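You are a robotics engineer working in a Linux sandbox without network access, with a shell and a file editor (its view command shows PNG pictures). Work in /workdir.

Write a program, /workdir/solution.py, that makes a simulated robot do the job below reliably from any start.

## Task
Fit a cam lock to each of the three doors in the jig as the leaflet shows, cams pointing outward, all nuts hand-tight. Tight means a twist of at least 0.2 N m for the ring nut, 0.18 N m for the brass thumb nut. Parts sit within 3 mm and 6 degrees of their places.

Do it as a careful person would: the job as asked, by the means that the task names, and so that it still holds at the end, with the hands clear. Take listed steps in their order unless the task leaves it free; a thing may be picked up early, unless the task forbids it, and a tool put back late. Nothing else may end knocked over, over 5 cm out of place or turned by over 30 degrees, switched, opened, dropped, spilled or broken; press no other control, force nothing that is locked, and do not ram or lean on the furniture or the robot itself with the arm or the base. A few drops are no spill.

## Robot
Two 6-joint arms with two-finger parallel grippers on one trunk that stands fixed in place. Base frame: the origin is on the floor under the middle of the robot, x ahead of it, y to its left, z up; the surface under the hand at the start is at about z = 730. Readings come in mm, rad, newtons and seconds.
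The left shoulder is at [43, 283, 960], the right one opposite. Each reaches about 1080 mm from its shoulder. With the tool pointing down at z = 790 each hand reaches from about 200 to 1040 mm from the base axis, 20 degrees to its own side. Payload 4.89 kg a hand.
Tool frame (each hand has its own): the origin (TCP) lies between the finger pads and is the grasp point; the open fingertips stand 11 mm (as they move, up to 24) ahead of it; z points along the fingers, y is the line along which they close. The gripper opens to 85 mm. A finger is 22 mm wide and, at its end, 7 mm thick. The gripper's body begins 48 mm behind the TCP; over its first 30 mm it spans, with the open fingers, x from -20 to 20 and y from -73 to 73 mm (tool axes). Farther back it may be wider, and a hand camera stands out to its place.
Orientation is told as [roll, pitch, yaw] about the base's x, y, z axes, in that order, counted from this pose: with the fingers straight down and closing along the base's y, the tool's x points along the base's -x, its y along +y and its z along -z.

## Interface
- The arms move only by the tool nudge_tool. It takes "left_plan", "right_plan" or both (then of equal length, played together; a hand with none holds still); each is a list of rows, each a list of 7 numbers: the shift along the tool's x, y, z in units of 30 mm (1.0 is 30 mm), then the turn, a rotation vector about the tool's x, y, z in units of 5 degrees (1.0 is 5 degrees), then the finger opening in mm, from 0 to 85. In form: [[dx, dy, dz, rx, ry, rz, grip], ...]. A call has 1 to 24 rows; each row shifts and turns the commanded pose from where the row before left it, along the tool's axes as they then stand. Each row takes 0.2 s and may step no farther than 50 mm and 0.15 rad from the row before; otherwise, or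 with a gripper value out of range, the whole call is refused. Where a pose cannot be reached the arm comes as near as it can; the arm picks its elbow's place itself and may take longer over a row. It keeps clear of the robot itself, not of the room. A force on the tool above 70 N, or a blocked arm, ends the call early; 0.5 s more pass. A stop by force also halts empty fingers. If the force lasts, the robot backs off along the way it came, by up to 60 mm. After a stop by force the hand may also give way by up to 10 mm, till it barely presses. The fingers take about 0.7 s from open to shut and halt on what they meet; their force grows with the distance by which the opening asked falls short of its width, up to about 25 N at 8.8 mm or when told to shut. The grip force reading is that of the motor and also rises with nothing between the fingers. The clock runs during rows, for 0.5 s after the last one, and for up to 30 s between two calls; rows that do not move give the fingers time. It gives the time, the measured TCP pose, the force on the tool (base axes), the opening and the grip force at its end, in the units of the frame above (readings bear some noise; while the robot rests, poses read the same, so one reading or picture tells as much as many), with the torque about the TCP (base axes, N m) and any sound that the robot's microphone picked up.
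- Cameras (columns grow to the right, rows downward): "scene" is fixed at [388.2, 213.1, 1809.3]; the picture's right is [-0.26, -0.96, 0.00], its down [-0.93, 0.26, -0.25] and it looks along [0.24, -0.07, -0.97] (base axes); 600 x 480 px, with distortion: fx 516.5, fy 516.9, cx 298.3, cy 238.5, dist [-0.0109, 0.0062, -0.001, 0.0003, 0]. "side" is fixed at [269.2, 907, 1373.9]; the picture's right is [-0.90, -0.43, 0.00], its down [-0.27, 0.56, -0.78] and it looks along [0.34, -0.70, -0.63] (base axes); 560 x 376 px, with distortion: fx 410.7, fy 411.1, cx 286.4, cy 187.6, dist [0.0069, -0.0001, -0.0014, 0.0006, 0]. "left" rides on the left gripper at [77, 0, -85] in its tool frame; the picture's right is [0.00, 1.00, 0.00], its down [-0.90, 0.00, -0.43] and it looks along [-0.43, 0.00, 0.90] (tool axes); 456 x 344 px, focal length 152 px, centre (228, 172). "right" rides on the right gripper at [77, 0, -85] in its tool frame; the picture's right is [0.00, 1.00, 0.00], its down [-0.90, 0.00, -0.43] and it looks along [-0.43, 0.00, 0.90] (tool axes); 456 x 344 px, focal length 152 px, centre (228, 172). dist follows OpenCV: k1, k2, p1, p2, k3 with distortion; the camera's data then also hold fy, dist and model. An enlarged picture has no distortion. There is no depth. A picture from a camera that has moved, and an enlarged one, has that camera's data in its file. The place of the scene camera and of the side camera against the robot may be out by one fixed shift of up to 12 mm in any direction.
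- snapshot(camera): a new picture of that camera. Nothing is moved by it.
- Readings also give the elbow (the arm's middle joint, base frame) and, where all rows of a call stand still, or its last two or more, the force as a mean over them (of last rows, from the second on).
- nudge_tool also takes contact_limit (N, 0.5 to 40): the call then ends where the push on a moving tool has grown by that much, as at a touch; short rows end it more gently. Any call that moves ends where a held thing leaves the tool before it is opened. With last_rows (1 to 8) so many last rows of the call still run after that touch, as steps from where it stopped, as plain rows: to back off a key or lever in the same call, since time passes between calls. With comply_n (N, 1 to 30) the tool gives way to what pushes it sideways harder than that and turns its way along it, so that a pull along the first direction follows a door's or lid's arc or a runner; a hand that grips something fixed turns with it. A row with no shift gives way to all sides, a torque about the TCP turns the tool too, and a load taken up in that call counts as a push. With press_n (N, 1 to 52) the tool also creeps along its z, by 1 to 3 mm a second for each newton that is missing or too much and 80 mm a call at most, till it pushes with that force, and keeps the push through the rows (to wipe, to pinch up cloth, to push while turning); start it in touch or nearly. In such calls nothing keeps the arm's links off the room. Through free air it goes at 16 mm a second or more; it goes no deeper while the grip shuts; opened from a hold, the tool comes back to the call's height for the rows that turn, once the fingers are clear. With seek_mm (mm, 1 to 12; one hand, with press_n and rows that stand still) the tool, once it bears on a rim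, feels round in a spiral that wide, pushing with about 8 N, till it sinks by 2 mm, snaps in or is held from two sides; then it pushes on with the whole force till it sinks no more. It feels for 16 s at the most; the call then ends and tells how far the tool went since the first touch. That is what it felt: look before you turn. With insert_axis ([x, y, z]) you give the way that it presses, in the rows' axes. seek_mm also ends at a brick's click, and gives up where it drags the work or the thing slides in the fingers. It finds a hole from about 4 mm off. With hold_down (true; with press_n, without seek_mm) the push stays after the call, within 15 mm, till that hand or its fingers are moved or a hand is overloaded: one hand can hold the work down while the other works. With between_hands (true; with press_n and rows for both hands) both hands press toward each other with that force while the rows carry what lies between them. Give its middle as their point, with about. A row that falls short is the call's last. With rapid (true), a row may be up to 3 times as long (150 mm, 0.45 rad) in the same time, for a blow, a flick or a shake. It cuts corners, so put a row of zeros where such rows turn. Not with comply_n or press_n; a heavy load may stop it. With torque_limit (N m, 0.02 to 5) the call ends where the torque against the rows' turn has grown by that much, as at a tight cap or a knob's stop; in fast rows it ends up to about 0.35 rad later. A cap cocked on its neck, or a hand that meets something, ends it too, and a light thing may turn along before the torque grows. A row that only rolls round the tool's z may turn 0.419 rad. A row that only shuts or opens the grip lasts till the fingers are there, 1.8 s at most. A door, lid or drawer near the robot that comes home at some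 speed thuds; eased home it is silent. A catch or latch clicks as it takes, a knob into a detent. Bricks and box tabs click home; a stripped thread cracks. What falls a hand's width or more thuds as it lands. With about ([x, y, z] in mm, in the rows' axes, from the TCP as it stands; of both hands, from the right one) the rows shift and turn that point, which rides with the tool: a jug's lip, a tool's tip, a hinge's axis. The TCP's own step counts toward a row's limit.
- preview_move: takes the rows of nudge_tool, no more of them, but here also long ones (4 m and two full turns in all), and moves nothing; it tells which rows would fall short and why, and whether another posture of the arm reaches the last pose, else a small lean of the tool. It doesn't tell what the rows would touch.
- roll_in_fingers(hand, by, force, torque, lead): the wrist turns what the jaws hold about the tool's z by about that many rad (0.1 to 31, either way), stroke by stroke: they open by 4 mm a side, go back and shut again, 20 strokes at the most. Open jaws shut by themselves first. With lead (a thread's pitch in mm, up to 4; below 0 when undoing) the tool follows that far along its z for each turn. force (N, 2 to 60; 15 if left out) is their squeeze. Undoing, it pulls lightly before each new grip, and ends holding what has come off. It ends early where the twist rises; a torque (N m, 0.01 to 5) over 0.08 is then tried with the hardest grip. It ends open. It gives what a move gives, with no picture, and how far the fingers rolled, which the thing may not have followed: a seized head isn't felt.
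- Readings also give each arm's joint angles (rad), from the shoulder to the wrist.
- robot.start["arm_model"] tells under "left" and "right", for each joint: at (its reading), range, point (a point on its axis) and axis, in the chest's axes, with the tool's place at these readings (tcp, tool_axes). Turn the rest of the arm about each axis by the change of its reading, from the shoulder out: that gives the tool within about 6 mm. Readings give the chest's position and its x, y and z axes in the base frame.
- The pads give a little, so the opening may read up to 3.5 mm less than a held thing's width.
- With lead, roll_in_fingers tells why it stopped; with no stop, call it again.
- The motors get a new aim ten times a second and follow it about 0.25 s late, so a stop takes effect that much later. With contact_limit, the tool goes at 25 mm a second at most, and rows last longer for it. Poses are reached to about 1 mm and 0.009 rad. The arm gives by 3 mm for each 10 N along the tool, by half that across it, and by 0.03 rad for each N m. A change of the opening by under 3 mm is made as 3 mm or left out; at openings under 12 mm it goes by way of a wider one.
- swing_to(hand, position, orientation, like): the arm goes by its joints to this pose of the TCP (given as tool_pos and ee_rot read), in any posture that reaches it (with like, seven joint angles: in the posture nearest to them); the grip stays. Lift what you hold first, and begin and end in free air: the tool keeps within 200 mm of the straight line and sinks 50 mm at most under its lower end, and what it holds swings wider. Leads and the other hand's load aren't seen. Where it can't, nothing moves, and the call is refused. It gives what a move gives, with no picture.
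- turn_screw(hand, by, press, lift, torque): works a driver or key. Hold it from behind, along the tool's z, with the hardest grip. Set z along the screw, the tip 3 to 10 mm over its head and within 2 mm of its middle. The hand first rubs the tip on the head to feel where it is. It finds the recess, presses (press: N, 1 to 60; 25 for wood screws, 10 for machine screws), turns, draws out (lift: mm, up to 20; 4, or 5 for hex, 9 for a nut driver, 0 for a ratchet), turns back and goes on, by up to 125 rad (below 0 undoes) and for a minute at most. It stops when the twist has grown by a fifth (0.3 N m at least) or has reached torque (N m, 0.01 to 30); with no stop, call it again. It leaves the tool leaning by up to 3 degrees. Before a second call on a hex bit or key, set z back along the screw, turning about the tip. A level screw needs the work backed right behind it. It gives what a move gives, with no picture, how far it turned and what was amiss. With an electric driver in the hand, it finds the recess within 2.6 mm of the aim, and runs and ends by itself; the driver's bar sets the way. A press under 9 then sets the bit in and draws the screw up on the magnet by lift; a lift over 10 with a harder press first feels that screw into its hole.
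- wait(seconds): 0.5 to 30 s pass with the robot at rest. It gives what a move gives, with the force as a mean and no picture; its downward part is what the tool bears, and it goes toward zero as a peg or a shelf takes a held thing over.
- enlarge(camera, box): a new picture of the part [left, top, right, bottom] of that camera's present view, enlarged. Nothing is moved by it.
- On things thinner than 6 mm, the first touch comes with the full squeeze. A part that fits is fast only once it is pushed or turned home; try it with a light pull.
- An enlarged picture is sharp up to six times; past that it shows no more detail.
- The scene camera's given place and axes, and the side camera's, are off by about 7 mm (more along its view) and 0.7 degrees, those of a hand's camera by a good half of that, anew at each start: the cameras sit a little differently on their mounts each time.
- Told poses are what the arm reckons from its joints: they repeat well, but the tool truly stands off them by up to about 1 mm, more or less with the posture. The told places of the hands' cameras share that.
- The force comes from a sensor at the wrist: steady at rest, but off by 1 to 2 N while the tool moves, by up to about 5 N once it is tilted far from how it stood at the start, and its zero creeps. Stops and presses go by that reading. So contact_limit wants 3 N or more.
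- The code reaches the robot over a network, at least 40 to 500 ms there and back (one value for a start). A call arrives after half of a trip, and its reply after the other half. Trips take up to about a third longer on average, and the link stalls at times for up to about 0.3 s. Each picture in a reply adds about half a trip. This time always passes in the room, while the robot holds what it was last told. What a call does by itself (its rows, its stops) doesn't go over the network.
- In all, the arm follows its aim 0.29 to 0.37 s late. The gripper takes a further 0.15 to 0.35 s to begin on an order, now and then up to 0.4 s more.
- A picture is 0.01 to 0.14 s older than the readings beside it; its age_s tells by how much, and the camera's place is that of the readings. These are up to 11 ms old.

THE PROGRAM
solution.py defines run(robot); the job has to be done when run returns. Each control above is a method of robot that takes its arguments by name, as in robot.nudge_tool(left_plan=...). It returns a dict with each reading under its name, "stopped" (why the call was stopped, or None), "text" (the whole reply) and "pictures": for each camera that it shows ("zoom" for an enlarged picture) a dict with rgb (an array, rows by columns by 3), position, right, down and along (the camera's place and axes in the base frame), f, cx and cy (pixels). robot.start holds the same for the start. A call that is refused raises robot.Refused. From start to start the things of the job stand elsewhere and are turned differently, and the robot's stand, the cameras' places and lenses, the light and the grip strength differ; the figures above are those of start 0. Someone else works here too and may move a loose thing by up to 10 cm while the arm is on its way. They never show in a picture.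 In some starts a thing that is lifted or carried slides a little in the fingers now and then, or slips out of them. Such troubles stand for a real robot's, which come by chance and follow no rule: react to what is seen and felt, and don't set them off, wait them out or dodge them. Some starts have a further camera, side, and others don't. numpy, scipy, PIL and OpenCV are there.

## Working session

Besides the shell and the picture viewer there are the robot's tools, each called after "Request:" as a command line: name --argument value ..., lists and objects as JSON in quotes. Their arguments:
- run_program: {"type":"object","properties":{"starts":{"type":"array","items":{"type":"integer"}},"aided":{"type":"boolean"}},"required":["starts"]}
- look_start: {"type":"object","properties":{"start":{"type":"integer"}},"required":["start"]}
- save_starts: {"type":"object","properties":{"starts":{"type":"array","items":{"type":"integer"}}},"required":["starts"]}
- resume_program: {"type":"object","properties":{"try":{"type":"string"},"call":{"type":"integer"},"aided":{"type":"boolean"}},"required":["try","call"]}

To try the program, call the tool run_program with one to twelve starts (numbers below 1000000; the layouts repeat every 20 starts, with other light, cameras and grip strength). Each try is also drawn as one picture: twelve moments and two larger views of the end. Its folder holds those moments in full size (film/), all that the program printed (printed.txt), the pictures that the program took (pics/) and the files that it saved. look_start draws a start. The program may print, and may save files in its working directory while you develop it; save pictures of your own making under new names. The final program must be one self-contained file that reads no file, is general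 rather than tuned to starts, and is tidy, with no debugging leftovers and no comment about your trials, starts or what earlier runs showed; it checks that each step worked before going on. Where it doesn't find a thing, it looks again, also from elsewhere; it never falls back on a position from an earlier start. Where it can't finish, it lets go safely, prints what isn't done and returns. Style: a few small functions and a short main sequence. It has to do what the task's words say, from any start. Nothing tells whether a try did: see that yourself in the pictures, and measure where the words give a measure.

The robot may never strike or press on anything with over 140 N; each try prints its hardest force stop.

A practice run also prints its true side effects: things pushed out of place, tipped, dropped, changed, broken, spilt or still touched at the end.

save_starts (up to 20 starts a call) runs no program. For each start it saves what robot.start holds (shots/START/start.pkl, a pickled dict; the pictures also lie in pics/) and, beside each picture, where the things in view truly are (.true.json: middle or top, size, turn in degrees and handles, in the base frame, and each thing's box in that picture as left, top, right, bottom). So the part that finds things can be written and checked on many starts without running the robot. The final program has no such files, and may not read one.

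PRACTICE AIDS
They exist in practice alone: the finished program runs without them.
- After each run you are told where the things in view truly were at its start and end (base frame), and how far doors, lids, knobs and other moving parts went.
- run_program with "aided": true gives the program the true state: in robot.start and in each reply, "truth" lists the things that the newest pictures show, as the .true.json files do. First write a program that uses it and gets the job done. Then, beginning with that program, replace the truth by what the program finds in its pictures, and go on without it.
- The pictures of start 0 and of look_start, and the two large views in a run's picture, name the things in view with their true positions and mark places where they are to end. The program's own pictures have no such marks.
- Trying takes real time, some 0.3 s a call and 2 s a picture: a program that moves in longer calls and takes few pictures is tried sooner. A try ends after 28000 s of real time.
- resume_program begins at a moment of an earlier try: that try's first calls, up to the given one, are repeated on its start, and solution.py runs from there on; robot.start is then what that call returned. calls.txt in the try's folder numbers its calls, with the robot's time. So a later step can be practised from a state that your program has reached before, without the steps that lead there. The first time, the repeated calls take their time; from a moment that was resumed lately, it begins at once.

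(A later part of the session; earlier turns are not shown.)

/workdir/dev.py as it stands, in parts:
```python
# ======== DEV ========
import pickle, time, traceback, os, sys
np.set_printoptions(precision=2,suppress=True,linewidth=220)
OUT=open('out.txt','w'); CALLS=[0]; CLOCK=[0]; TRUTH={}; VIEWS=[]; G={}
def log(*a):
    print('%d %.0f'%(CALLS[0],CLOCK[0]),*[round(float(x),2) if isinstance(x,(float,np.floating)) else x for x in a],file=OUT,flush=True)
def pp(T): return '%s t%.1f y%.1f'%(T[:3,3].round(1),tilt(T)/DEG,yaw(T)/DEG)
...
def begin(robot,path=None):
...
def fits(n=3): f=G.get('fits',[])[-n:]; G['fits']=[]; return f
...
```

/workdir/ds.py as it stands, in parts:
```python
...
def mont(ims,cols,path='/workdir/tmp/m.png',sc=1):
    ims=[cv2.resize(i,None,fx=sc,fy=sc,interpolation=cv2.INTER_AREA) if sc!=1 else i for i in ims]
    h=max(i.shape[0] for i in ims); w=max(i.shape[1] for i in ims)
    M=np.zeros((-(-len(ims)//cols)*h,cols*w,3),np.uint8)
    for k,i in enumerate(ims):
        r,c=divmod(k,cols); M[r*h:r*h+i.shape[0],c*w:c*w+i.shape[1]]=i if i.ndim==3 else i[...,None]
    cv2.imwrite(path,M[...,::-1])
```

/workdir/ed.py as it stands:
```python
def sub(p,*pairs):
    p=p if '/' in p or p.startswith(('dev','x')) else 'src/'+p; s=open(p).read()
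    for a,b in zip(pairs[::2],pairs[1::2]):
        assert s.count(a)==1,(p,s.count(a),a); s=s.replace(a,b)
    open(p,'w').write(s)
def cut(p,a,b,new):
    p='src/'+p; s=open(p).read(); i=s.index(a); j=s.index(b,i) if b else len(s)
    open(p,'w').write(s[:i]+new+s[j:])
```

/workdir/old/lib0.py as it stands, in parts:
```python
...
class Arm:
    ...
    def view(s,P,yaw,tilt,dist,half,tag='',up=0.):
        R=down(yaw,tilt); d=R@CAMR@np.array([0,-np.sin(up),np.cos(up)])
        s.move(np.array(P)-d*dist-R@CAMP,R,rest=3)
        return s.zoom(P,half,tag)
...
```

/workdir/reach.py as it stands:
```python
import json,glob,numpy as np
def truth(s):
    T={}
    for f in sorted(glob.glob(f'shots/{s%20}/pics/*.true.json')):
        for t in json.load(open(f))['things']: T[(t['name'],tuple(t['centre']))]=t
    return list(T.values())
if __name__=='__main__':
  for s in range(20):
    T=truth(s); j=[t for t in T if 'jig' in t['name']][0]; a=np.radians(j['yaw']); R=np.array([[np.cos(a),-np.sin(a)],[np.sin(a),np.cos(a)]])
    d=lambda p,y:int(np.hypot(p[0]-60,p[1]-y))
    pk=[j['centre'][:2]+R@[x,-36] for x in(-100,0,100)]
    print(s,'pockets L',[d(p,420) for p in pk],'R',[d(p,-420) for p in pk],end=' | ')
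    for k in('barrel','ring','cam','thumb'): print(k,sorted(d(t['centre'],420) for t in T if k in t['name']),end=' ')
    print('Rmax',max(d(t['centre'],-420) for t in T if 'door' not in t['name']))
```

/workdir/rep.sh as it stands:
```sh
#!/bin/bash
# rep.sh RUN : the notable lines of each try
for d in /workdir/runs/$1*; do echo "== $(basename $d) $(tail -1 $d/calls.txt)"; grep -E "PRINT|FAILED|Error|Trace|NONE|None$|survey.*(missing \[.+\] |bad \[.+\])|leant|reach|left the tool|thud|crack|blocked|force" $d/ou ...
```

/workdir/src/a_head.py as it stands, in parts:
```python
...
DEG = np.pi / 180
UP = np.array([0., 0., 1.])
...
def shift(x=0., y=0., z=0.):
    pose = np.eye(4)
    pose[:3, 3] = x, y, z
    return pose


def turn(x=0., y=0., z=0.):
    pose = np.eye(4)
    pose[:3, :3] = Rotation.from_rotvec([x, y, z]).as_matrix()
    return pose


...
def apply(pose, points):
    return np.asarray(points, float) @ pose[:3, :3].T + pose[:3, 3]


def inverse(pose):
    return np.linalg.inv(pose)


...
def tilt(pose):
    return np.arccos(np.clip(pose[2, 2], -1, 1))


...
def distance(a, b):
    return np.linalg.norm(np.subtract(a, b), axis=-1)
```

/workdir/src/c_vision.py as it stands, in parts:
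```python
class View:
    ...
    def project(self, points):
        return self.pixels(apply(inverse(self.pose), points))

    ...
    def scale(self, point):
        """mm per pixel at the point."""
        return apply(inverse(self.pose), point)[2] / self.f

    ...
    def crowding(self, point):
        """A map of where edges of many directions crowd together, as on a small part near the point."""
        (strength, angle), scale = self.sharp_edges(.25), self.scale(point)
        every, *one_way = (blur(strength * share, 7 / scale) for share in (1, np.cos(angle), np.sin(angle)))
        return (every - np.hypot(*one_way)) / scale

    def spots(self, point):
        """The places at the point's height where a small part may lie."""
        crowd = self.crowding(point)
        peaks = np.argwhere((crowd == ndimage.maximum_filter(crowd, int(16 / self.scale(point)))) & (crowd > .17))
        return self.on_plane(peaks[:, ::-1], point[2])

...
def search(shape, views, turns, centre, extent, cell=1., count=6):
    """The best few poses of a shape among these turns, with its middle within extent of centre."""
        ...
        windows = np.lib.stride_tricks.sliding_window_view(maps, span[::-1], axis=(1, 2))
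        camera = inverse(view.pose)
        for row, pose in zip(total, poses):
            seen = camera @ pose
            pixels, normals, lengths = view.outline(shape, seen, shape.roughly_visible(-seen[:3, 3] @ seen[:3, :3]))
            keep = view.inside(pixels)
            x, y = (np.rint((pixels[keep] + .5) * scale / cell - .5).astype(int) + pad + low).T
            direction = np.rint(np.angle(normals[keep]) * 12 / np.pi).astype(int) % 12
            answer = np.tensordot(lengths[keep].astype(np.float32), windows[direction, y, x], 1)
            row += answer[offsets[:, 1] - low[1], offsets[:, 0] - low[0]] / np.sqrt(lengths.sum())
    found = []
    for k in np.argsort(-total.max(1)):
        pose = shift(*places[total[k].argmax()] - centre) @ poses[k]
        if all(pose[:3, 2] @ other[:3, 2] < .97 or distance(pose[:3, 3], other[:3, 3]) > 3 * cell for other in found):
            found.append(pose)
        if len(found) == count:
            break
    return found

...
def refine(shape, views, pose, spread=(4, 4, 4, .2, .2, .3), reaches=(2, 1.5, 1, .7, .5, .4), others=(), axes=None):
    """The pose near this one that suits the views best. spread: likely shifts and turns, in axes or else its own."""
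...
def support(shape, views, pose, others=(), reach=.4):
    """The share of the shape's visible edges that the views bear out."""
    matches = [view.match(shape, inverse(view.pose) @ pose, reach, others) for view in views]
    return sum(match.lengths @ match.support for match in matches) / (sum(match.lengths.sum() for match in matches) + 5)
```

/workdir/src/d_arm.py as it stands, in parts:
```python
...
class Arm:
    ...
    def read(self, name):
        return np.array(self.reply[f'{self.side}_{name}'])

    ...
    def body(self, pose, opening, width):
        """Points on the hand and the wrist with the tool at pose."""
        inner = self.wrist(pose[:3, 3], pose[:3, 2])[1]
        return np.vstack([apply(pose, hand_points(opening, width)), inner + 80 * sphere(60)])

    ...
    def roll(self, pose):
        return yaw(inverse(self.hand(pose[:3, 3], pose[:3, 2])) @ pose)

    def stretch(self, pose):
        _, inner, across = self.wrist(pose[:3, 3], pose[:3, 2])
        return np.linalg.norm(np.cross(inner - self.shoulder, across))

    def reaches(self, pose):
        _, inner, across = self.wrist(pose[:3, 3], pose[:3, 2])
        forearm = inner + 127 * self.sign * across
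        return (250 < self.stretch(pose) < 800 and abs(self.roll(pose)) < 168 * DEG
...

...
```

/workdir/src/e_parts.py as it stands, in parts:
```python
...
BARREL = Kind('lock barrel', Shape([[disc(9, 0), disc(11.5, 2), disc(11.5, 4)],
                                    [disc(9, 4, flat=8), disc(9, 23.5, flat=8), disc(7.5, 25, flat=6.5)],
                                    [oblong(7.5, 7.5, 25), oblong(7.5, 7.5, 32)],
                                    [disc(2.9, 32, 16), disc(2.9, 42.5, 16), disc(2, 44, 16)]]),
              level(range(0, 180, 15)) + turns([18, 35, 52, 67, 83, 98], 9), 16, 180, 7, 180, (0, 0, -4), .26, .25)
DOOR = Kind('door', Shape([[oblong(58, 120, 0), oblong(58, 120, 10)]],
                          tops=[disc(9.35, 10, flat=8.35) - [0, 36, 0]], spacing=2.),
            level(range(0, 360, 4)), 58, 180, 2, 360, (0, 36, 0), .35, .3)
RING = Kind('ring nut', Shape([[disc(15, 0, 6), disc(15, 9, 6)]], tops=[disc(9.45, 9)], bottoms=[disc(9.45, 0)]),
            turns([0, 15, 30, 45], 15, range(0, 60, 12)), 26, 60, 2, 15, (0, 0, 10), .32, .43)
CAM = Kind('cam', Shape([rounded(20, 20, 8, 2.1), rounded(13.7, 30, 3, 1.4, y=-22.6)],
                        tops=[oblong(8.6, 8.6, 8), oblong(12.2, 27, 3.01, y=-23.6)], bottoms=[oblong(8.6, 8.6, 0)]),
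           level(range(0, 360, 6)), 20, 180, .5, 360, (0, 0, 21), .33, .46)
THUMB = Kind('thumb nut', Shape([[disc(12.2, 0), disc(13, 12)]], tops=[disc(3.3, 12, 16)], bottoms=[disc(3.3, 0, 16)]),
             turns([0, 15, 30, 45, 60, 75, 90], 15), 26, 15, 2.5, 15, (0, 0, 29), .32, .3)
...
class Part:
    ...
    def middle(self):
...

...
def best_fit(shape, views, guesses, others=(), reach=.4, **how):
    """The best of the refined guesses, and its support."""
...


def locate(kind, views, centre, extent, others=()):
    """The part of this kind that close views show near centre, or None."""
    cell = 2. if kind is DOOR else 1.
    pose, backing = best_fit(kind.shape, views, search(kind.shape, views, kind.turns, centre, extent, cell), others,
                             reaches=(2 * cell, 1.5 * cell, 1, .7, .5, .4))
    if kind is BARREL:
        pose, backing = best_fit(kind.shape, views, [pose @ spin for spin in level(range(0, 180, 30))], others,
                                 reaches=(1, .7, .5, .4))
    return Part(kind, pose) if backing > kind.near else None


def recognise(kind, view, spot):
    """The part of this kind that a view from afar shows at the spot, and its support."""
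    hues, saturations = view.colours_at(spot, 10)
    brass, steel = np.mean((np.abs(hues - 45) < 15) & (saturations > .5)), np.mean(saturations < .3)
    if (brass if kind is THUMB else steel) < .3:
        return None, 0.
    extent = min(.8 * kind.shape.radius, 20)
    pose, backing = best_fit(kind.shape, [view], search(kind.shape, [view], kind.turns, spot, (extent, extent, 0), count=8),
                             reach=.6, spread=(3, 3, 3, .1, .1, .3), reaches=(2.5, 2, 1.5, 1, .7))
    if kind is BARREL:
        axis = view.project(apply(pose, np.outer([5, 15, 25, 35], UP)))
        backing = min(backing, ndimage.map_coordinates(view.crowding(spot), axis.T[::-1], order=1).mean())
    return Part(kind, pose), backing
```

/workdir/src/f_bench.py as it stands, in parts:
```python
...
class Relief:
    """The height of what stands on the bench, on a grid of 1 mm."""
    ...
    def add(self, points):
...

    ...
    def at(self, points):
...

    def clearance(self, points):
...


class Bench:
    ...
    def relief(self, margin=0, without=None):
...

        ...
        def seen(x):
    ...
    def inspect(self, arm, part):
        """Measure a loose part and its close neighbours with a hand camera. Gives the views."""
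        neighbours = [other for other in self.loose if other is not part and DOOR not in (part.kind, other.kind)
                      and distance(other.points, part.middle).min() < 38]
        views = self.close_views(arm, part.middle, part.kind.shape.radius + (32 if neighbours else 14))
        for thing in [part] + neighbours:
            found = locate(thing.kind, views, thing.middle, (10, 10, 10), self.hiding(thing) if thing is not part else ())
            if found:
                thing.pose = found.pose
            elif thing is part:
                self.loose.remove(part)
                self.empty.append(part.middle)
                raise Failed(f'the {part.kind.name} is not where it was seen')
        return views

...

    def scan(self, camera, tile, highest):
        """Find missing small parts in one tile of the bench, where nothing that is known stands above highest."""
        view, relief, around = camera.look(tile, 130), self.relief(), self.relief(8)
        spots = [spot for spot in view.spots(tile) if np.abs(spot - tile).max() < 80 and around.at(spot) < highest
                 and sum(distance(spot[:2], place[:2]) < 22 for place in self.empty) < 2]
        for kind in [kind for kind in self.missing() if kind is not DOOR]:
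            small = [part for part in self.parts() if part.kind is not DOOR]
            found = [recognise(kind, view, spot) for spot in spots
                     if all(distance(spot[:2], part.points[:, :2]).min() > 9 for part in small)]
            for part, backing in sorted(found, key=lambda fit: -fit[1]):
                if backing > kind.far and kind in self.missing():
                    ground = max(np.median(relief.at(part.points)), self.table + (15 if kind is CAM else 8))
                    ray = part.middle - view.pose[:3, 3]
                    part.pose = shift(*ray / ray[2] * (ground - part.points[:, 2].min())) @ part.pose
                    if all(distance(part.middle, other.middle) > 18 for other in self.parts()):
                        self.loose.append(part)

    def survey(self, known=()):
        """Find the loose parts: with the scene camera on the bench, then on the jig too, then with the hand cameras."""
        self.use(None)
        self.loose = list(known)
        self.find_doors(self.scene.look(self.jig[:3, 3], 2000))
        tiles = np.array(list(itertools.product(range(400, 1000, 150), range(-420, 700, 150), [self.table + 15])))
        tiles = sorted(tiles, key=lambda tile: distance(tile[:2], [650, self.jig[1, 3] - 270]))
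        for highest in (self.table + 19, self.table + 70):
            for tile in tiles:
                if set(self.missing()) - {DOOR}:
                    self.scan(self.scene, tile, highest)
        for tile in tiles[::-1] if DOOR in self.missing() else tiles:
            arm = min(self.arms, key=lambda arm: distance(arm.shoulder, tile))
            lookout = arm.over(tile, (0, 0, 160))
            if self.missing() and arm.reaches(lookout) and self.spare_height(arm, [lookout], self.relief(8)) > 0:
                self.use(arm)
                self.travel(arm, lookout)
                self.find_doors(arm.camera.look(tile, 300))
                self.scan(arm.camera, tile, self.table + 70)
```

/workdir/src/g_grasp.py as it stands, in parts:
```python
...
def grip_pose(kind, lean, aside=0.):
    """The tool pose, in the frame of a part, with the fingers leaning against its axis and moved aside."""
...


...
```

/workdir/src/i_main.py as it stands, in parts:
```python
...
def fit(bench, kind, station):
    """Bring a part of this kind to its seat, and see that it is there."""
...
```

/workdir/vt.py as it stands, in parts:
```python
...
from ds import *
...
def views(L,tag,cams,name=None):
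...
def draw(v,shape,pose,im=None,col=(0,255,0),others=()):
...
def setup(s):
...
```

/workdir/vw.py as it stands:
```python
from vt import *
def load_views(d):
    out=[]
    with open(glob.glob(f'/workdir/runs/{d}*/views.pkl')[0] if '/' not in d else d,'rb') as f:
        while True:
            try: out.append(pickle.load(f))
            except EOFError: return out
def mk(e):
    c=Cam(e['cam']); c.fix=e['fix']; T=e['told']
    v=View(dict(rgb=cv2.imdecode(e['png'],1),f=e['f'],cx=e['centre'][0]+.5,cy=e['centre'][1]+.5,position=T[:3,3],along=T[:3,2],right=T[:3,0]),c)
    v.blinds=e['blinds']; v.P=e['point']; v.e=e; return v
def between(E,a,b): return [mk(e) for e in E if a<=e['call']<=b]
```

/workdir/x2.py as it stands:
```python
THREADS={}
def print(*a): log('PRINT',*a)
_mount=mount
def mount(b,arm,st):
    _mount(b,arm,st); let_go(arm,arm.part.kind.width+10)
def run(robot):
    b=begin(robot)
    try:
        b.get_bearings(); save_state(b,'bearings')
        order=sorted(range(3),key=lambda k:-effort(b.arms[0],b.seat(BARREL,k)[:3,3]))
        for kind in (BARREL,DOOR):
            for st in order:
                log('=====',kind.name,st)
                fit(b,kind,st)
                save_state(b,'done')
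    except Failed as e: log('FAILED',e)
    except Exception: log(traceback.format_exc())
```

```bash
cd /workdir && python3 - <<'E'
from ed import *
sub('dev.py',"    print('%d %.0f'%(CALLS[0],CLOCK[0]),*[","    builtins.print('%d %.0f'%(CALLS[0],CLOCK[0]),*[","import pickle, time, traceback, os, sys","import pickle, time, traceback, os, sys, builtins\ndef print(*a): log('PRINT',*a)")
sub('x2.py',"def print(*a): log('PRINT',*a)\n","")
E
cat > t11.py <<'E'
from vw import *
from reach import truth
N={'barrel':BARREL,'ring':RING,'cam':CAM,'thumb':THUMB}
for d in sys.argv[1:]:
    E=[e for e in load_views(d) if e['by']=='scan']; s=int(d.split('start')[1])
    for t in truth(s):
        k=[v for n,v in N.items() if n in t['name']]
        if not k: continue
        k=k[0]; c=np.array(t['centre']); seen=set(); out=[]
        for e in E:
            key=(e['cam'],*e['point'])
            if np.abs(e['point']-c).max()<95 and key not in seen:
                seen.add(key); v=mk(e)
                for sp in v.spots(v.P):
                    if np.abs(sp-v.P).max()<80 and distance(sp[:2],c[:2])<24:
                        p,b=recognise(k,v,sp); out.append((b,'%s%d %s %.2f'%(e['cam'][0],e['call'],sp[:2].round(),b)+(' d%.0f t%.0f'%(distance(p.middle[:2],c[:2]),tilt(p.pose)/DEG) if p else '')))
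        if not out or max(o[0] for o in out if o[1][0]=='s')<k.far+.06 or k is BARREL and t['tilt']: print(s,k.name,c,t['tilt'],[o[1] for o in out])
E
(OMP_NUM_THREADS=1 python3 t11.py 014_start67 014_start62 & OMP_NUM_THREADS=1 python3 t11.py 014_start70 014_start66 014_start73; wait) 2>&1 | cut -c1-300
```

```text
70 lock barrel [ 754. -102.  751.] 54 ['s41 [762. -96.] 0.31 d2 t55', 's41 [ 754. -121.] 0.24 d3 t32']
70 lock barrel [834. -93. 739.] 98 ['s46 [829. -87.] 0.29 d4 t98', 's46 [ 829. -107.] 0.29 d4 t98']
66 lock barrel [528.  13. 739.] 97 ['s43 [523.   4.] 0.30 d1 t84']
66 lock barrel [ 768. -178.  738.] 100 ['s40 [ 759. -177.] 0.32 d2 t101']
73 lock barrel [687.  50. 748.] 67 ['s41 [687.  53.] 0.31 d1 t68', 's41 [685.  29.] 0.34 d2 t69']
73 lock barrel [ 641. -214.  738.] 100 ['s40 [ 638. -196.] 0.34 d5 t101']
67 lock barrel [689.  45. 748.] 66 ['s41 [676.  26.] 0.17 d21 t109', 's41 [700.  26.] 0.10 d20 t108', 's41 [691.  50.] 0.10 d20 t108', 'l110 [680.  23.] 0.25 d8 t94', 'l110 [694.  52.] 0.24 d6 t96']
67 lock barrel [ 868. -134.  739.] 98 ['s44 [ 852. -134.] 0.44 d4 t100', 'r122 [ 850. -138.] 0.32 d2 t97', 'r122 [ 873. -133.] 0.32 d2 t97']
62 lock barrel [ 601. -221.  739.] 98 ['s47 [ 600. -206.] 0.36 d0 t97']
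```

```bash
cd /workdir && cat > t10.py <<'E'
from vw import *
E=load_views('014_start67'); sh=BARREL.shape; ims=[]; c=np.array([689,45,748.])
for call in (41,110):
  v=between(E,call,call)[0]; sp=np.array([691,50,745.]); r=int(45/v.scale(c))
  G=search(sh,[v],BARREL.turns,sp,(19,19,0),count=8); P=[refine(sh,[v],g,spread=(3,3,3,.1,.1,.3),reaches=(2.5,2,1.5,1,.7)) for g in G]
  u=v.project(c).astype(int); cr=lambda im:cv2.resize(im[u[1]-r:u[1]+r,u[0]-r:u[0]+r],(300,300),interpolation=cv2.INTER_CUBIC)
  ims.append(cr(v.rgb)); ims.append(cr(np.clip(v.crowding(sp)*400,0,255).astype(np.uint8)))
  for p in sorted(P,key=lambda p:-support(sh,[v],p,reach=.6))[:3]:
    print(apply(p,sh.middle).round(),round(tilt(p)/DEG),round(support(sh,[v],p,reach=.6),2),end=' | '); ims.append(cr(draw(v,sh,p)))
  print(v.floor,v.scale(sp))
mont(ims,5)
E
python3 t10.py
```

```text
[705.  43. 745.] 109 0.29 | [694.  31. 745.] 86 0.25 | [687.  34. 745.] 17 0.23 | 2.2803755 0.5444532126800248
[694.  42. 744.] 97 0.24 | [696.  43. 746.] 84 0.23 | [695.  42. 746.] 92 0.21 | 3.8580074 0.7374489523100127
```

View /workdir/tmp/m.png

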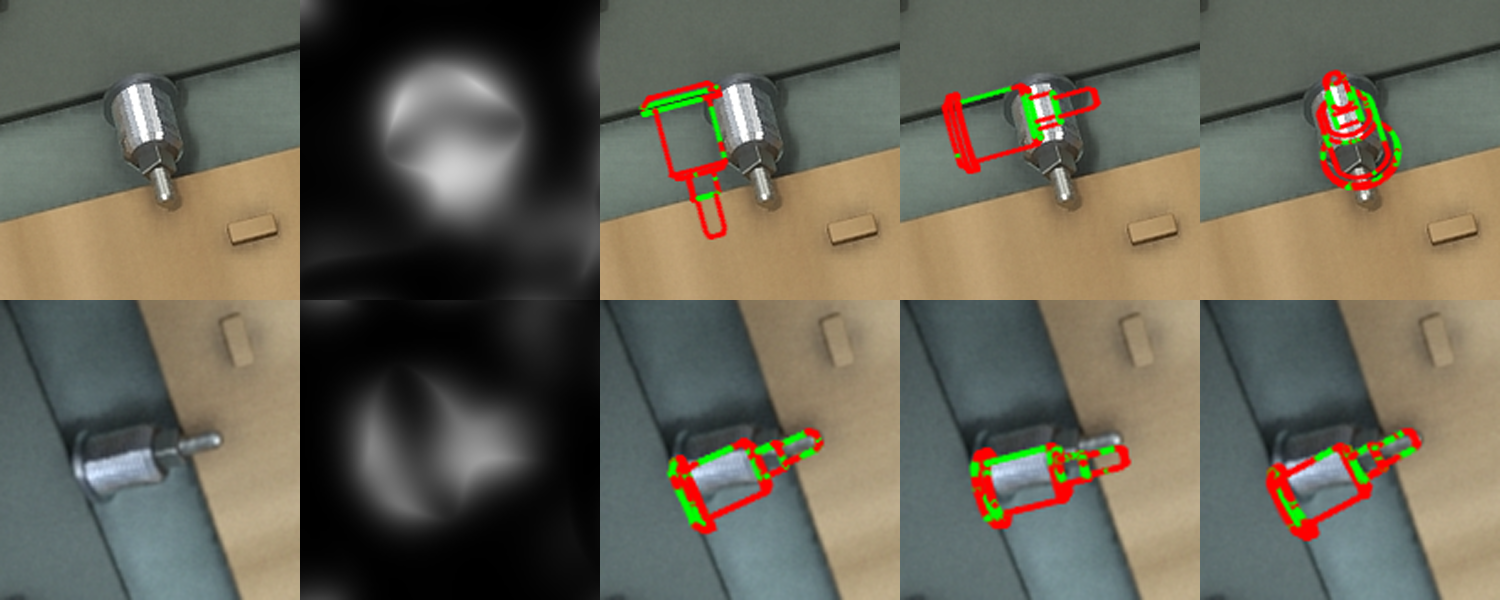

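```bash
cd /workdir && python3 - <<'E'
from ed import *
sub('c_vision.py',"""            answer = np.tensordot(lengths[keep].astype(np.float32), windows[direction, y, x], 1)
            row += answer[offsets[:, 1] - low[1], offsets[:, 0] - low[0]] / np.sqrt(lengths.sum())
""","""            _, same, counts = np.unique(np.ravel_multi_index((direction, y, x), maps.shape), False, True, True)
            weights = np.minimum(lengths[keep], cell / counts[same])        # edges that coincide count once
            answer = np.tensordot(weights.astype(np.float32), windows[direction, y, x], 1)
            row += answer[offsets[:, 1] - low[1], offsets[:, 0] - low[0]] / np.sqrt(weights.sum() + lengths[~keep].sum())
""")
cut('e_parts.py',"    extent = min(.8 * kind.shape.radius, 20)",None,'''    extent, crowd, fits = min(.8 * kind.shape.radius, 20), view.crowding(spot), []
    for guess in search(kind.shape, [view], kind.turns, spot, (extent, extent, 0), count=12 if kind is BARREL else 6):
        pose, backing = best_fit(kind.shape, [view], [guess], reach=.6, spread=(3, 3, 3, .1, .1, .3), reaches=(2.5, 2, 1.5, 1, .7))
        if kind is BARREL:
            axis = view.project(apply(pose, np.outer([5, 15, 25, 35], UP)))
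            backing = np.sqrt(backing * np.clip(ndimage.map_coordinates(crowd, axis.T[::-1], order=1), 0, .45).mean())
        fits.append((Part(kind, pose), backing))
    return max(fits, key=lambda fit: fit[1])
''')
E
cat > t9.py <<'E'
from vw import *
from reach import truth
sets=[('a',s) for s in STARTS]+[('b',d) for d in ('014_start62','014_start66','014_start67','014_start70','014_start73')]
for w,s in sets[int(sys.argv[1])::2]:
    if w=='a': L,cams,J=setup(s); V=views(L,'scenetile',cams); n=s
    else:
        n=int(s[9:]); E=[e for e in load_views(s) if e['by']=='scan' and e['cam']=='scene']; V=[mk(e) for e in E[:12]]
    T=truth(n); j=[t for t in T if 'jig' in t['name']][0]; J=shift(*j['centre'])@turn(z=j['yaw']*DEG); T=[t for t in T if 'door' not in t['name']]
    xmax=max(t['centre'][0] for t in T)+25; tr={};fa=[]
    for v in V:
        P=np.r_[v.P[:2],745.]
        for sp in v.spots(P):
            if np.abs(sp-P).max()>82: continue
            t=min(T,key=lambda t:distance(t['centre'][:2],sp[:2])); d=distance(t['centre'][:2],sp[:2])
            if d<30 and ('barrel' not in t['name'] or t['tilt']==0) or d>=30 and (sp[0]>xmax or sp[0]>j['centre'][0]+110 and sp[1]>j['centre'][1]-230): continue
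            p,b=recognise(BARREL,v,sp)
            if p is None: continue
            if d<30: tr.setdefault(t['tilt']+t['centre'][0]/1e4,[]).append('%.2f d%.0f t%d'%(b,distance(p.middle[:2],t['centre'][:2]),tilt(p.pose)/DEG))
            elif b>.22: fa.append('%.2f%s'%(b,sp[:2].round().astype(int).tolist() if b>.27 else ''))
    print(n,{int(k):max(v) for k,v in tr.items()},'FALSE',fa,flush=True)
E
(OMP_NUM_THREADS=1 python3 t9.py 0 > tmp/a0.txt 2>&1 & OMP_NUM_THREADS=1 python3 t9.py 1 > tmp/a1.txt 2>&1; wait); cat tmp/a0.txt tmp/a1.txt | cut -c1-300
```

```text
41 {98: '0.36 d2 t97'} FALSE []
43 {98: '0.44 d1 t97', 54: '0.37 d1 t55'} FALSE []
46 {97: '0.34 d1 t85', 100: '0.31 d7 t101'} FALSE []
50 {54: '0.38 d2 t54', 98: '0.33 d5 t95'} FALSE []
54 {97: '0.41 d3 t97', 67: '0.43 d1 t67'} FALSE ['0.24', '0.25']
62 {98: '0.34 d0 t97'} FALSE ['0.23']
67 {66: '0.29 d11 t17', 98: '0.43 d5 t99'} FALSE ['0.23']
73 {100: '0.36 d6 t101', 67: '0.38 d2 t69'} FALSE []
42 {98: '0.31 d14 t97'} FALSE ['0.25', '0.27', '0.27[660, -18]']
45 {} FALSE ['0.23']
47 {66: '0.41 d2 t67', 98: '0.35 d3 t98'} FALSE []
52 {98: '0.30 d2 t97', 100: '0.37 d1 t102'} FALSE []
56 {98: '0.39 d3 t99'} FALSE []
66 {100: '0.32 d2 t101', 97: '0.32 d1 t97'} FALSE []
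70 {54: '0.35 d2 t54', 98: '0.30 d4 t97'} FALSE []
```

```bash
cd /workdir && python3 - <<'E'
from ed import *
sub('e_parts.py',"cell = 2. if kind is DOOR else 1.","cell = 2. if kind is DOOR else 1.4","(0, 0, -4), .26, .25)","(0, 0, -4), .26, .28)",
"centre, extent, cell), others,","centre, extent, cell, 8), others,")
sub('f_bench.py',"thing.middle, (10, 10, 10), self","thing.middle, (16, 16, 10), self","(32 if neighbours else 14)","(32 if neighbours else 18)",
"def scan(self, camera, tile, highest):","def scan(self, camera, tile, highest, strictness):","backing > kind.far and kind in","backing > strictness * kind.far and kind in",
"for highest in (self.table + 19, self.table + 70):","for highest, strictness in ((self.table + 19, 1), (self.table + 70, .9)):",
"self.scan(self.scene, tile, highest)","self.scan(self.scene, tile, highest, strictness)","self.scan(arm.camera, tile, self.table + 70)","self.scan(arm.camera, tile, self.table + 70, .9)")
E
cat > t2.py <<'E'
from vw import *
N={'barrel':BARREL,'ring':RING,'cam':CAM,'thumb':THUMB}; rng=np.random.default_rng(1); S={}
for s in STARTS[int(sys.argv[1])::2]:
    L,cams,J=setup(s)
    for tag in dict.fromkeys(e['tag'] for e in L if e['tag'].startswith('close')):
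        k=[v for n,v in N.items() if n in tag][0]; V=views(L,tag,cams); t=min(L[0]['truth'],key=lambda t:distance(t['centre'],V[0].P)); t0=time.process_time()
        p=locate(k,V,t['centre']+rng.uniform(-1,1,3)*[14,14,8],(16,16,10)); dt=time.process_time()-t0
        if p is None or distance(p.middle,t['centre'])>1.8 or abs(tilt(p.pose)/DEG-t['tilt'])>3: print(s,tag,t['tilt'],p and (p.middle-t['centre'],tilt(p.pose)/DEG,support(k.shape,V,p.pose)))
        else: S.setdefault(k.name,[]).append((support(k.shape,V,p.pose),dt))
print({k:(len(v),np.min(v,0)[0].round(2),np.mean(v,0)[1].round(2)) for k,v in S.items()})
E
(OMP_NUM_THREADS=1 python3 t2.py 0 > tmp/a0.txt 2>&1 & OMP_NUM_THREADS=1 python3 t2.py 1 > tmp/a1.txt 2>&1; wait); cat tmp/a0.txt tmp/a1.txt | sed 's/np.float64//g' | cut -c1-300; ./build.sh dev.py x2.py
```

```text
41 close 7 lock barrel 0 None
54 close 8 lock cam 0 (array([ 0.34,  0.35, -0.64]), (3.69974462352184), (0.5013485483454719))
{'lock barrel': (14, (0.32), (0.98)), 'ring nut': (15, (0.41), (0.46)), 'thumb nut': (15, (0.37), (0.37)), 'cam': (14, (0.47), (0.45))}
52 close 11 lock barrel 100 None
{'lock barrel': (14, (0.4), (0.93)), 'ring nut': (15, (0.53), (0.44)), 'thumb nut': (15, (0.51), (0.36)), 'cam': (15, (0.52), (0.44))}
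1274 solution.py
```

Request:
run_program --starts '[66,70,67]' --aided true

```text
start 66: the program ran to its end; ended at 571 s after 293 calls; force stops 0; side effects: none; picture: runs/015_start66/film.png
truly, at the start (base frame, mm): door jig middle [565.0, 201.0, 742.0], turned 166.0 degrees; lock barrel middle [508.0, -62.0, 760.0], turned 113.0 degrees; red pigeonhole door middle [622.0, 498.0, 752.0], turned -81.0 degrees; lock cam middle [646.0, -68.0, 749.0], turned -90.0 degrees; lock barrel middle [528.0, 13.0, 739.0], turned 176.0 degrees; yellow pigeonhole door middle [636.0, 411.0, 752.0], turned -81.0 degrees; lock cam middle [646.0, -130.0, 749.0], turned -90.0 degrees; lock barrel middle [768.0, -178.0, 738.0], turned -5.0 degrees; blue pigeonhole door middle [607.0, 584.0, 752.0], turned -81.0 degrees; lock cam middle [646.0, -192.0, 749.0], turned -90.0 degrees; ring nut middle [577.0, -68.0, 742.0], turned -90.0 degrees; brass thumb nut middle [504.0, -14.0, 736.0], turned 52.0 degrees; ring nut middle [577.0, -130.0, 742.0], turned -90.0 degrees; brass thumb nut middle [520.0, -116.0, 744.0], turned 84.0 degrees; ring nut middle [675.0, -228.0, 742.0], turned -89.0 degrees; brass thumb nut middle [582.0, -236.0, 741.0], turned -103.0 degrees
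truly, at the end (base frame, mm): door jig middle [565.0, 201.0, 742.0], turned 166.0 degrees; lock barrel middle [671.0, 212.0, 768.0], turned 164.0 degrees; red pigeonhole door middle [661.0, 177.0, 756.0], turned 166.0 degrees; lock cam middle [646.0, -68.0, 749.0], turned -90.0 degrees; lock barrel middle [573.0, 236.0, 768.0], turned 165.0 degrees; yellow pigeonhole door middle [564.0, 202.0, 756.0], turned 166.0 degrees; lock cam middle [646.0, -130.0, 749.0], turned -90.0 degrees; lock barrel middle [477.0, 261.0, 768.0], turned -14.0 degrees; blue pigeonhole door middle [468.0, 226.0, 756.0], turned 166.0 degrees; lock cam middle [646.0, -192.0, 749.0], turned -90.0 degrees; ring nut middle [577.0, -68.0, 742.0], turned -90.0 degrees; brass thumb nut middle [504.0, -14.0, 736.0], turned 52.0 degrees; ring nut middle [577.0, -130.0, 742.0], turned -90.0 degrees; brass thumb nut middle [520.0, -116.0, 744.0], turned 84.0 degrees; ring nut middle [675.0, -228.0, 742.0], turned -89.0 degrees; brass thumb nut middle [582.0, -236.0, 741.0], turned -103.0 degrees

start 70: the program ran to its end; ended at 680 s after 441 calls; force stops 0; side effects: none; picture: runs/015_start70/film.png
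truly, at the start (base frame, mm): door jig middle [717.0, 60.0, 742.0], turned -90.0 degrees; lock barrel middle [754.0, -101.0, 751.0], turned -105.0 degrees; red pigeonhole door middle [738.0, 394.0, 752.0], turned -86.0 degrees; lock cam middle [746.0, -168.0, 749.0], turned -90.0 degrees; lock barrel middle [812.0, -199.0, 760.0], turned 83.0 degrees; yellow pigeonhole door middle [744.0, 306.0, 752.0], turned -86.0 degrees; lock cam middle [746.0, -230.0, 749.0], turned -90.0 degrees; lock barrel middle [834.0, -92.0, 739.0], turned 172.0 degrees; blue pigeonhole door middle [731.0, 482.0, 752.0], turned -86.0 degrees; lock cam middle [746.0, -292.0, 749.0], turned -90.0 degrees; ring nut middle [687.0, -149.0, 742.0], turned 35.0 degrees; brass thumb nut middle [603.0, -179.0, 744.0], turned 126.0 degrees; ring nut middle [687.0, -222.0, 742.0], turned -178.0 degrees; brass thumb nut middle [638.0, -238.0, 744.0], turned -49.0 degrees; ring nut middle [799.0, -335.0, 741.0], turned -7.0 degrees; brass thumb nut middle [650.0, -335.0, 741.0], turned 122.0 degrees
truly, at the end (base frame, mm): door jig middle [717.0, 60.0, 742.0], turned -90.0 degrees; lock barrel middle [680.0, 60.0, 768.0], turned 90.0 degrees; red pigeonhole door middle [716.0, 161.0, 756.0], turned -90.0 degrees; lock cam middle [746.0, -168.0, 749.0], turned -90.0 degrees; lock barrel middle [680.0, 160.0, 768.0], turned 90.0 degrees; yellow pigeonhole door middle [716.0, 60.0, 756.0], turned -90.0 degrees; lock cam middle [746.0, -230.0, 749.0], turned -90.0 degrees; lock barrel middle [680.0, -40.0, 768.0], turned 90.0 degrees; blue pigeonhole door middle [716.0, -40.0, 756.0], turned -90.0 degrees; lock cam middle [746.0, -292.0, 749.0], turned -90.0 degrees; ring nut middle [687.0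, -149.0, 742.0], turned 35.0 degrees; brass thumb nut middle [603.0, -179.0, 744.0], turned 126.0 degrees; ring nut middle [687.0, -222.0, 742.0], turned -178.0 degrees; brass thumb nut middle [638.0, -238.0, 744.0], turned -49.0 degrees; ring nut middle [799.0, -335.0, 741.0], turned -7.0 degrees; brass thumb nut middle [650.0, -335.0, 741.0], turned 122.0 degrees

start 67: the program ran to its end; ended at 572 s after 332 calls; force stops 0; side effects: none; picture: runs/015_start67/film.png
truly, at the start (base frame, mm): door jig middle [717.0, 210.0, 742.0], turned -90.0 degrees; lock barrel middle [617.0, -22.0, 760.0], turned 146.0 degrees; red pigeonhole door middle [672.0, 536.0, 752.0], turned -101.0 degrees; lock cam middle [746.0, -18.0, 749.0], turned -90.0 degrees; lock barrel middle [689.0, 44.0, 748.0], turned -166.0 degrees; yellow pigeonhole door middle [656.0, 450.0, 752.0], turned -101.0 degrees; lock cam middle [746.0, -80.0, 749.0], turned -90.0 degrees; lock barrel middle [867.0, -135.0, 739.0], turned 102.0 degrees; blue pigeonhole door middle [689.0, 623.0, 752.0], turned -101.0 degrees; lock cam middle [746.0, -142.0, 749.0], turned -90.0 degrees; ring nut middle [618.0, 28.0, 739.0], turned 87.0 degrees; brass thumb nut middle [690.0, -127.0, 744.0], turned -66.0 degrees; ring nut middle [613.0, -89.0, 742.0], turned -91.0 degrees; brass thumb nut middle [674.0, -32.0, 744.0], turned 41.0 degrees; ring nut middle [688.0, -175.0, 742.0], turned -171.0 degrees; brass thumb nut middle [586.0, -160.0, 741.0], turned -71.0 degrees
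truly, at the end (base frame, mm): door jig middle [717.0, 210.0, 742.0], turned -90.0 degrees; lock barrel middle [681.0, 310.0, 768.0], turned 91.0 degrees; red pigeonhole door middle [672.0, 536.0, 752.0], turned -101.0 degrees; lock cam middle [746.0, -18.0, 749.0], turned -90.0 degrees; lock barrel middle [681.0, 211.0, 768.0], turned -91.0 degrees; yellow pigeonhole door middle [656.0, 450.0, 752.0], turned -101.0 degrees; lock cam middle [746.0, -80.0, 749.0], turned -90.0 degrees; lock barrel middle [867.0, -135.0, 739.0], turned 102.0 degrees; blue pigeonhole door middle [689.0, 623.0, 752.0], turned -101.0 degrees; lock cam middle [746.0, -142.0, 749.0], turned -90.0 degrees; ring nut middle [618.0, 28.0, 739.0], turned 87.0 degrees; brass thumb nut middle [690.0, -127.0, 744.0], turned -66.0 degrees; ring nut middle [613.0, -89.0, 742.0], turned -91.0 degrees; brass thumb nut middle [674.0, -32.0, 744.0], turned 41.0 degrees; ring nut middle [688.0, -175.0, 742.0], turned -171.0 degrees; brass thumb nut middle [586.0, -160.0, 741.0], turned -71.0 degrees
```

```bash
cd /workdir && ./rep.sh 015; grep -hE "mounted|put down" runs/015*/out.txt | cut -c1-130; grep STATE runs/015*/out.txt | tail -20 | tr '\n' ' '
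```

```text
== 015_start66 293 571.0 s enlarge
139 272 plan right None
139 272 plan left None
== 015_start67 332 571.7 s nudge_tool
134 242 plan right None
134 242 plan left None
134 242 plan right None
136 252 PRINT Trying again: cannot get a look.
144 263 locate lock barrel NONE [0.19]
162 287 plan right None
162 287 plan left None
162 287 plan right None
164 297 PRINT Trying again: cannot get a look.
172 309 locate lock barrel NONE [0.17]
190 332 plan right None
190 332 plan left None
190 332 plan right None
192 342 PRINT Trying again: cannot get a look.
200 354 locate lock barrel NONE [0.18]
218 378 plan right None
218 378 plan left None
218 378 plan right None
220 388 PRINT Trying again: cannot get a look.
228 400 locate lock barrel NONE [0.17]
246 424 plan right None
246 424 plan left None
246 424 plan right None
248 434 PRINT Trying again: cannot get a look.
256 446 locate lock barrel NONE [0.17]
274 470 plan right None
274 470 plan left None
274 470 plan right None
276 480 PRINT Trying again: cannot get a look.
284 492 locate lock barrel NONE [0.18]
302 516 plan right None
302 516 plan left None
302 516 plan right None
304 526 PRINT Trying again: cannot get a look.
312 537 locate lock barrel NONE [0.17]
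330 562 plan right None
330 562 plan left None
330 562 plan right None
332 572 PRINT Trying again: cannot get a look.
332 572 FAILED the lock barrel of door 3 could not be fitted
== 015_start70 441 680.1 s enlarge
88 149 plan right None
88 149 plan left None
146 256 plan right None
146 256 plan left None
146 256 plan right None
146 256 plan left None
146 256 PRINT Trying again: there is no way to grip the lock barrel.
154 266 locate lock barrel NONE [0.17]
173 288 plan right None
173 288 plan left None
173 288 plan right None
173 288 plan left None
173 288 PRINT Trying again: there is no way to grip the lock barrel.
181 300 locate lock barrel NONE [0.17]
200 321 plan right None
200 321 plan left None
200 321 plan right None
200 321 plan left None
200 321 PRINT Trying again: there is no way to grip the lock barrel.
208 332 locate lock barrel NONE [0.17]
227 354 plan right None
227 354 plan left None
227 354 plan right None
227 354 plan left None
227 354 PRINT Trying again: there is no way to grip the lock barrel.
235 366 locate lock barrel NONE [0.16]
254 387 plan right None
254 387 plan left None
254 387 plan right None
254 387 plan left None
254 387 PRINT Trying again: there is no way to grip the lock barrel.
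262 398 locate lock barrel NONE [0.17]
281 420 plan right None
281 420 plan left None
72 145 mounted, gap 0.19 [670.7 210.4 778.1] F[0.1 1.  0.2] T[-0.15  0.    0.  ] w16.1/29
98 197 put down lock barrel [560.8  39.  752.6] t0.2 y59.8 | true d[ 0.2 -0.  -0.6] y65.0 t0
124 248 mounted, gap -0.7 [573.6 232.4 778.7] F[0.9 0.2 0.8] T[-0.03  0.13  0.01] w16.1/29
150 303 put down lock barrel [678.2  19.7 738.9] t98.1 y-2.7 | true d[-0.2  0.3 -0.9] y166.0 t100
165 336 put down lock barrel [540.1  40.7 751.7] t0.2 y-20.1 | true d[-0.1 -0.7  0.3] y-19.0 t0
188 380 mounted, gap 0.35 [476.5 261.7 777.9] F[0.6 0.  0.7] T[0.04 0.08 0.02] w16.1/28
224 449 mounted, gap 0.11 [661.2 176.9 772.3] F[ 0.2 -0.6  0.9] T[0.1  0.05 0.  ] w58.0/29
255 505 mounted, gap -0.34 [564.  201.  771.5] F[0.8 0.2 0.2] T[-0.07  0.09  0.03] w58.0/28
285 560 mounted, gap -0.21 [467.4 225.3 771.9] F[0.  0.8 0. ] T[-0.09  0.05  0.02] w58.0/28
72 135 mounted, gap 0.38 [680.6 310.1 776.8] F[-0.8 -0.2  0.3] T[ 0.03 -0.15  0.01] w16.0/39
96 174 put down lock barrel [580.2  99.6 752.5] t0.1 y-19.9 | true d[ 0.8  0.4 -0.5] y165.0 t0
118 217 mounted, gap 0.56 [681.6 211.  777.5] F[0.4 0.5 0.4] T[-0.09  0.02  0.01] w16.0/39
74 130 mounted, gap 0.22 [681.2 160.  777.7] F[0.1 0.  0.5] T[0.01 0.04 0.03] w16.1/39
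96 174 put down lock barrel [558.7 -79.6 739. ] t98.2 y61.9 | true d[ 0.3  2.6 -1. ] y168.0 t100
110 202 put down lock barrel [540.6 -80.  752.7] t0.2 y80.0 | true d[-0.6 -0.  -0.7] y78.0 t0
132 240 mounted, gap 0.7 [681.2  60.3 778.4] F[-0.5 -0.3  0.5] T[ 0.07 -0.08  0.02] w16.1/40
293 448 put down lock barrel [558.1 -80.  739.3] t97.9 y76.2 | true d[-0.1  3.  -1.3] y-163.0 t100
311 481 put down lock barrel [540.1 -80.1 752.9] t0.3 y80.2 | true d[-0.1 -0.9 -0.9] y81.0 t0
333 518 mounted, gap 0.55 [680.9 -40.2 778.2] F[ 0.4 -0.2  0.3] T[0.1  0.04 0.03] w16.1/39
365 570 mounted, gap -0.57 [717.2 161.  772.6] F[-0.3  0.2  0.8] T[-0.05 -0.06  0.01] w58.0/40
399 620 mounted, gap -0.42 [717.1  60.1 773.3] F[-0.7  0.4  0.7] T[-0.07 -0.09  0.02] w58.0/40
433 671 mounted, gap -0.58 [716.5 -39.6 773. ] F[-0.1  0.9  1.1] T[-0.16  0.03  0.  ] w58.0/39
runs/015_start66/out.txt:49 86 STATE bearings runs/015_start66/out.txt:80 156 STATE done runs/015_start66/out.txt:132 258 STATE done runs/015_start66/out.txt:196 391 STATE done runs/015_start66/out.txt:232 459 STATE done runs/015_start66/out.txt:263 515 STATE done runs/015_start66/out.txt:293 571 STATE done runs/015_start67/out.txt:46 78 STATE bearings runs/015_start67/out.txt:80 144 STATE done runs/015_start67/out.txt:126 226 STATE done runs/015_start70/out.txt:48 76 STATE bearings runs/015_start70/out.txt:82 140 STATE done runs/015_start70/out.txt:140 249 STATE done runs/015_start70/out.txt:341 527 STATE done runs/015_start70/out.txt:373 579 STATE done runs/015_start70/out.txt:407 629 STATE done runs/015_start70/out.txt:441 680 STATE done 
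```

```bash
cd /workdir && cat > off.py <<'E'
from vw import *
import os
os.chdir('/workdir/tmp'); _p=print
exec(open('/workdir/dev.py').read().replace("def print(*a): log('PRINT',*a)","")); OUT=sys.stdout; os.chdir('/workdir')
class Dummy: start=None; Refused=Exception
def offline(path): return begin(Dummy,glob.glob('/workdir/runs/'+path)[0])
def relief_im(b,c,r=150,m=1):
    h=b.relief(m).heights; i,j=(c[:2]-Relief.CORNER).astype(int)
    return cv2.resize(cv2.applyColorMap(np.clip((h[i-r:i+r,j-r:j+r][::-1,::-1]-b.table)*3,0,255).astype(np.uint8),cv2.COLORMAP_TURBO)[...,::-1],None,fx=2,fy=2,interpolation=0)
E
grep -h "locate lock" runs/015_start67/out.txt | sed -n 6p; grep -h "locate lock" runs/015_start70/out.txt | sed -n 7p;  grep -A3 "^281" runs/015_start70/out.txt | tail -4; python3 - <<'E'
from off import *
ims=[]
for f,call,c in (('015_start67/state_126.pkl',134,[867,-135,739]),('015_start70/state_140.pkl',146,[834,-92,739])):
    b=offline(f); E=load_views(f[:11]); V=between(E,call-6,call); V=[v for v in V if v.e['by']=='close_views'][-3:]
    part=min(b.loose,key=lambda p:distance(p.middle,c)); part.pose=locate(BARREL,V,np.array(c,float),(8,8,8)).pose
    arm=b.arms[0]; rel=b.relief(1,without=part); print(part.pose[:3,2])
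    for spin in range(0,360,15):
        for lean in (66,90,96,102,114):
            tool=part.pose@turn(z=spin*DEG)@grip_pose(BARREL,lean)@shift(z=-2)
            if abs(tool[2,1])<.14 and tilt(tool)>126*DEG:
                P=arm.body(tool,23,16); k=(P[:,2]-rel.at(P)).argmin()
                print(spin,lean,'slant %.0f roll %.0f stretch %.0f'%(180-tilt(tool)/DEG,arm.roll(tool)/DEG,arm.stretch(tool)),arm.reaches(tool),round(rel.clearance(P),1),apply(inverse(tool),P[k]).round())
    ims+=[relief_im(b,np.array(c,float)),V[1].rgb]
mont(ims,4,sc=.7)
E
```

```text
134 242 locate lock barrel [ 867.8 -135.   738. ] t98.6 y103.0 | true d[-0.8  0.   1. ] y102.0 t98 [0.32]
146 256 locate lock barrel [834.  -92.3 738.8] t98.4 y-9.0 | true d[-0.   0.3  0.2] y172.0 t98 [0.36]
281 420 plan right open 23 lean 96 slant 21 roll 102 tip [ 0.9  0.5 17.7]
289 437 picked [825.1 -96.4 762. ] F[0.1 0.4 0.4] T[-0.03  0.03  0.05] w17.6/40
291 445   > nudge_tool {'contact_limit': 4} ['stopped in row 12 (right hand): CONTACT']
293 448 put down lock barrel [558.1 -80.  739.3] t97.9 y76.2 | true d[-0.1  3.  -1.3] y-163.0 t100
126 0 locate lock barrel [ 867.8 -135.1  738. ] t98.5 y103.1 | None []
[ 0.97  0.18 -0.15]
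195 66 slant 33 roll -178 stretch 905 False -295.8 [  44.   22. -235.]
195 90 slant 9 roll -179 stretch 787 False 5.3 [ 11. -18.  24.]
195 96 slant 4 roll -179 stretch 758 False 6.5 [ 11. -18.  24.]
195 102 slant 5 roll -179 stretch 729 False 6.4 [-11. -18.  24.]
195 114 slant 16 roll 180 stretch 676 False 4.4 [-11. -19.  24.]
140 0 locate lock barrel [834.  -92.3 738.8] t98.4 y-6.5 | None []
[-0.    0.99 -0.15]
315 66 slant 33 roll 116 stretch 771 True -26.0 [ 22.  68. -46.]
315 90 slant 10 roll 106 stretch 718 True -13.5 [20. 44. -8.]
315 96 slant 7 roll 104 stretch 707 True -11.1 [20. 44. -8.]
315 102 slant 7 roll 102 stretch 696 True -11.4 [-20.  43.  -8.]
315 114 slant 17 roll 98 stretch 678 True -16.4 [-20.  44.  -8.]
```

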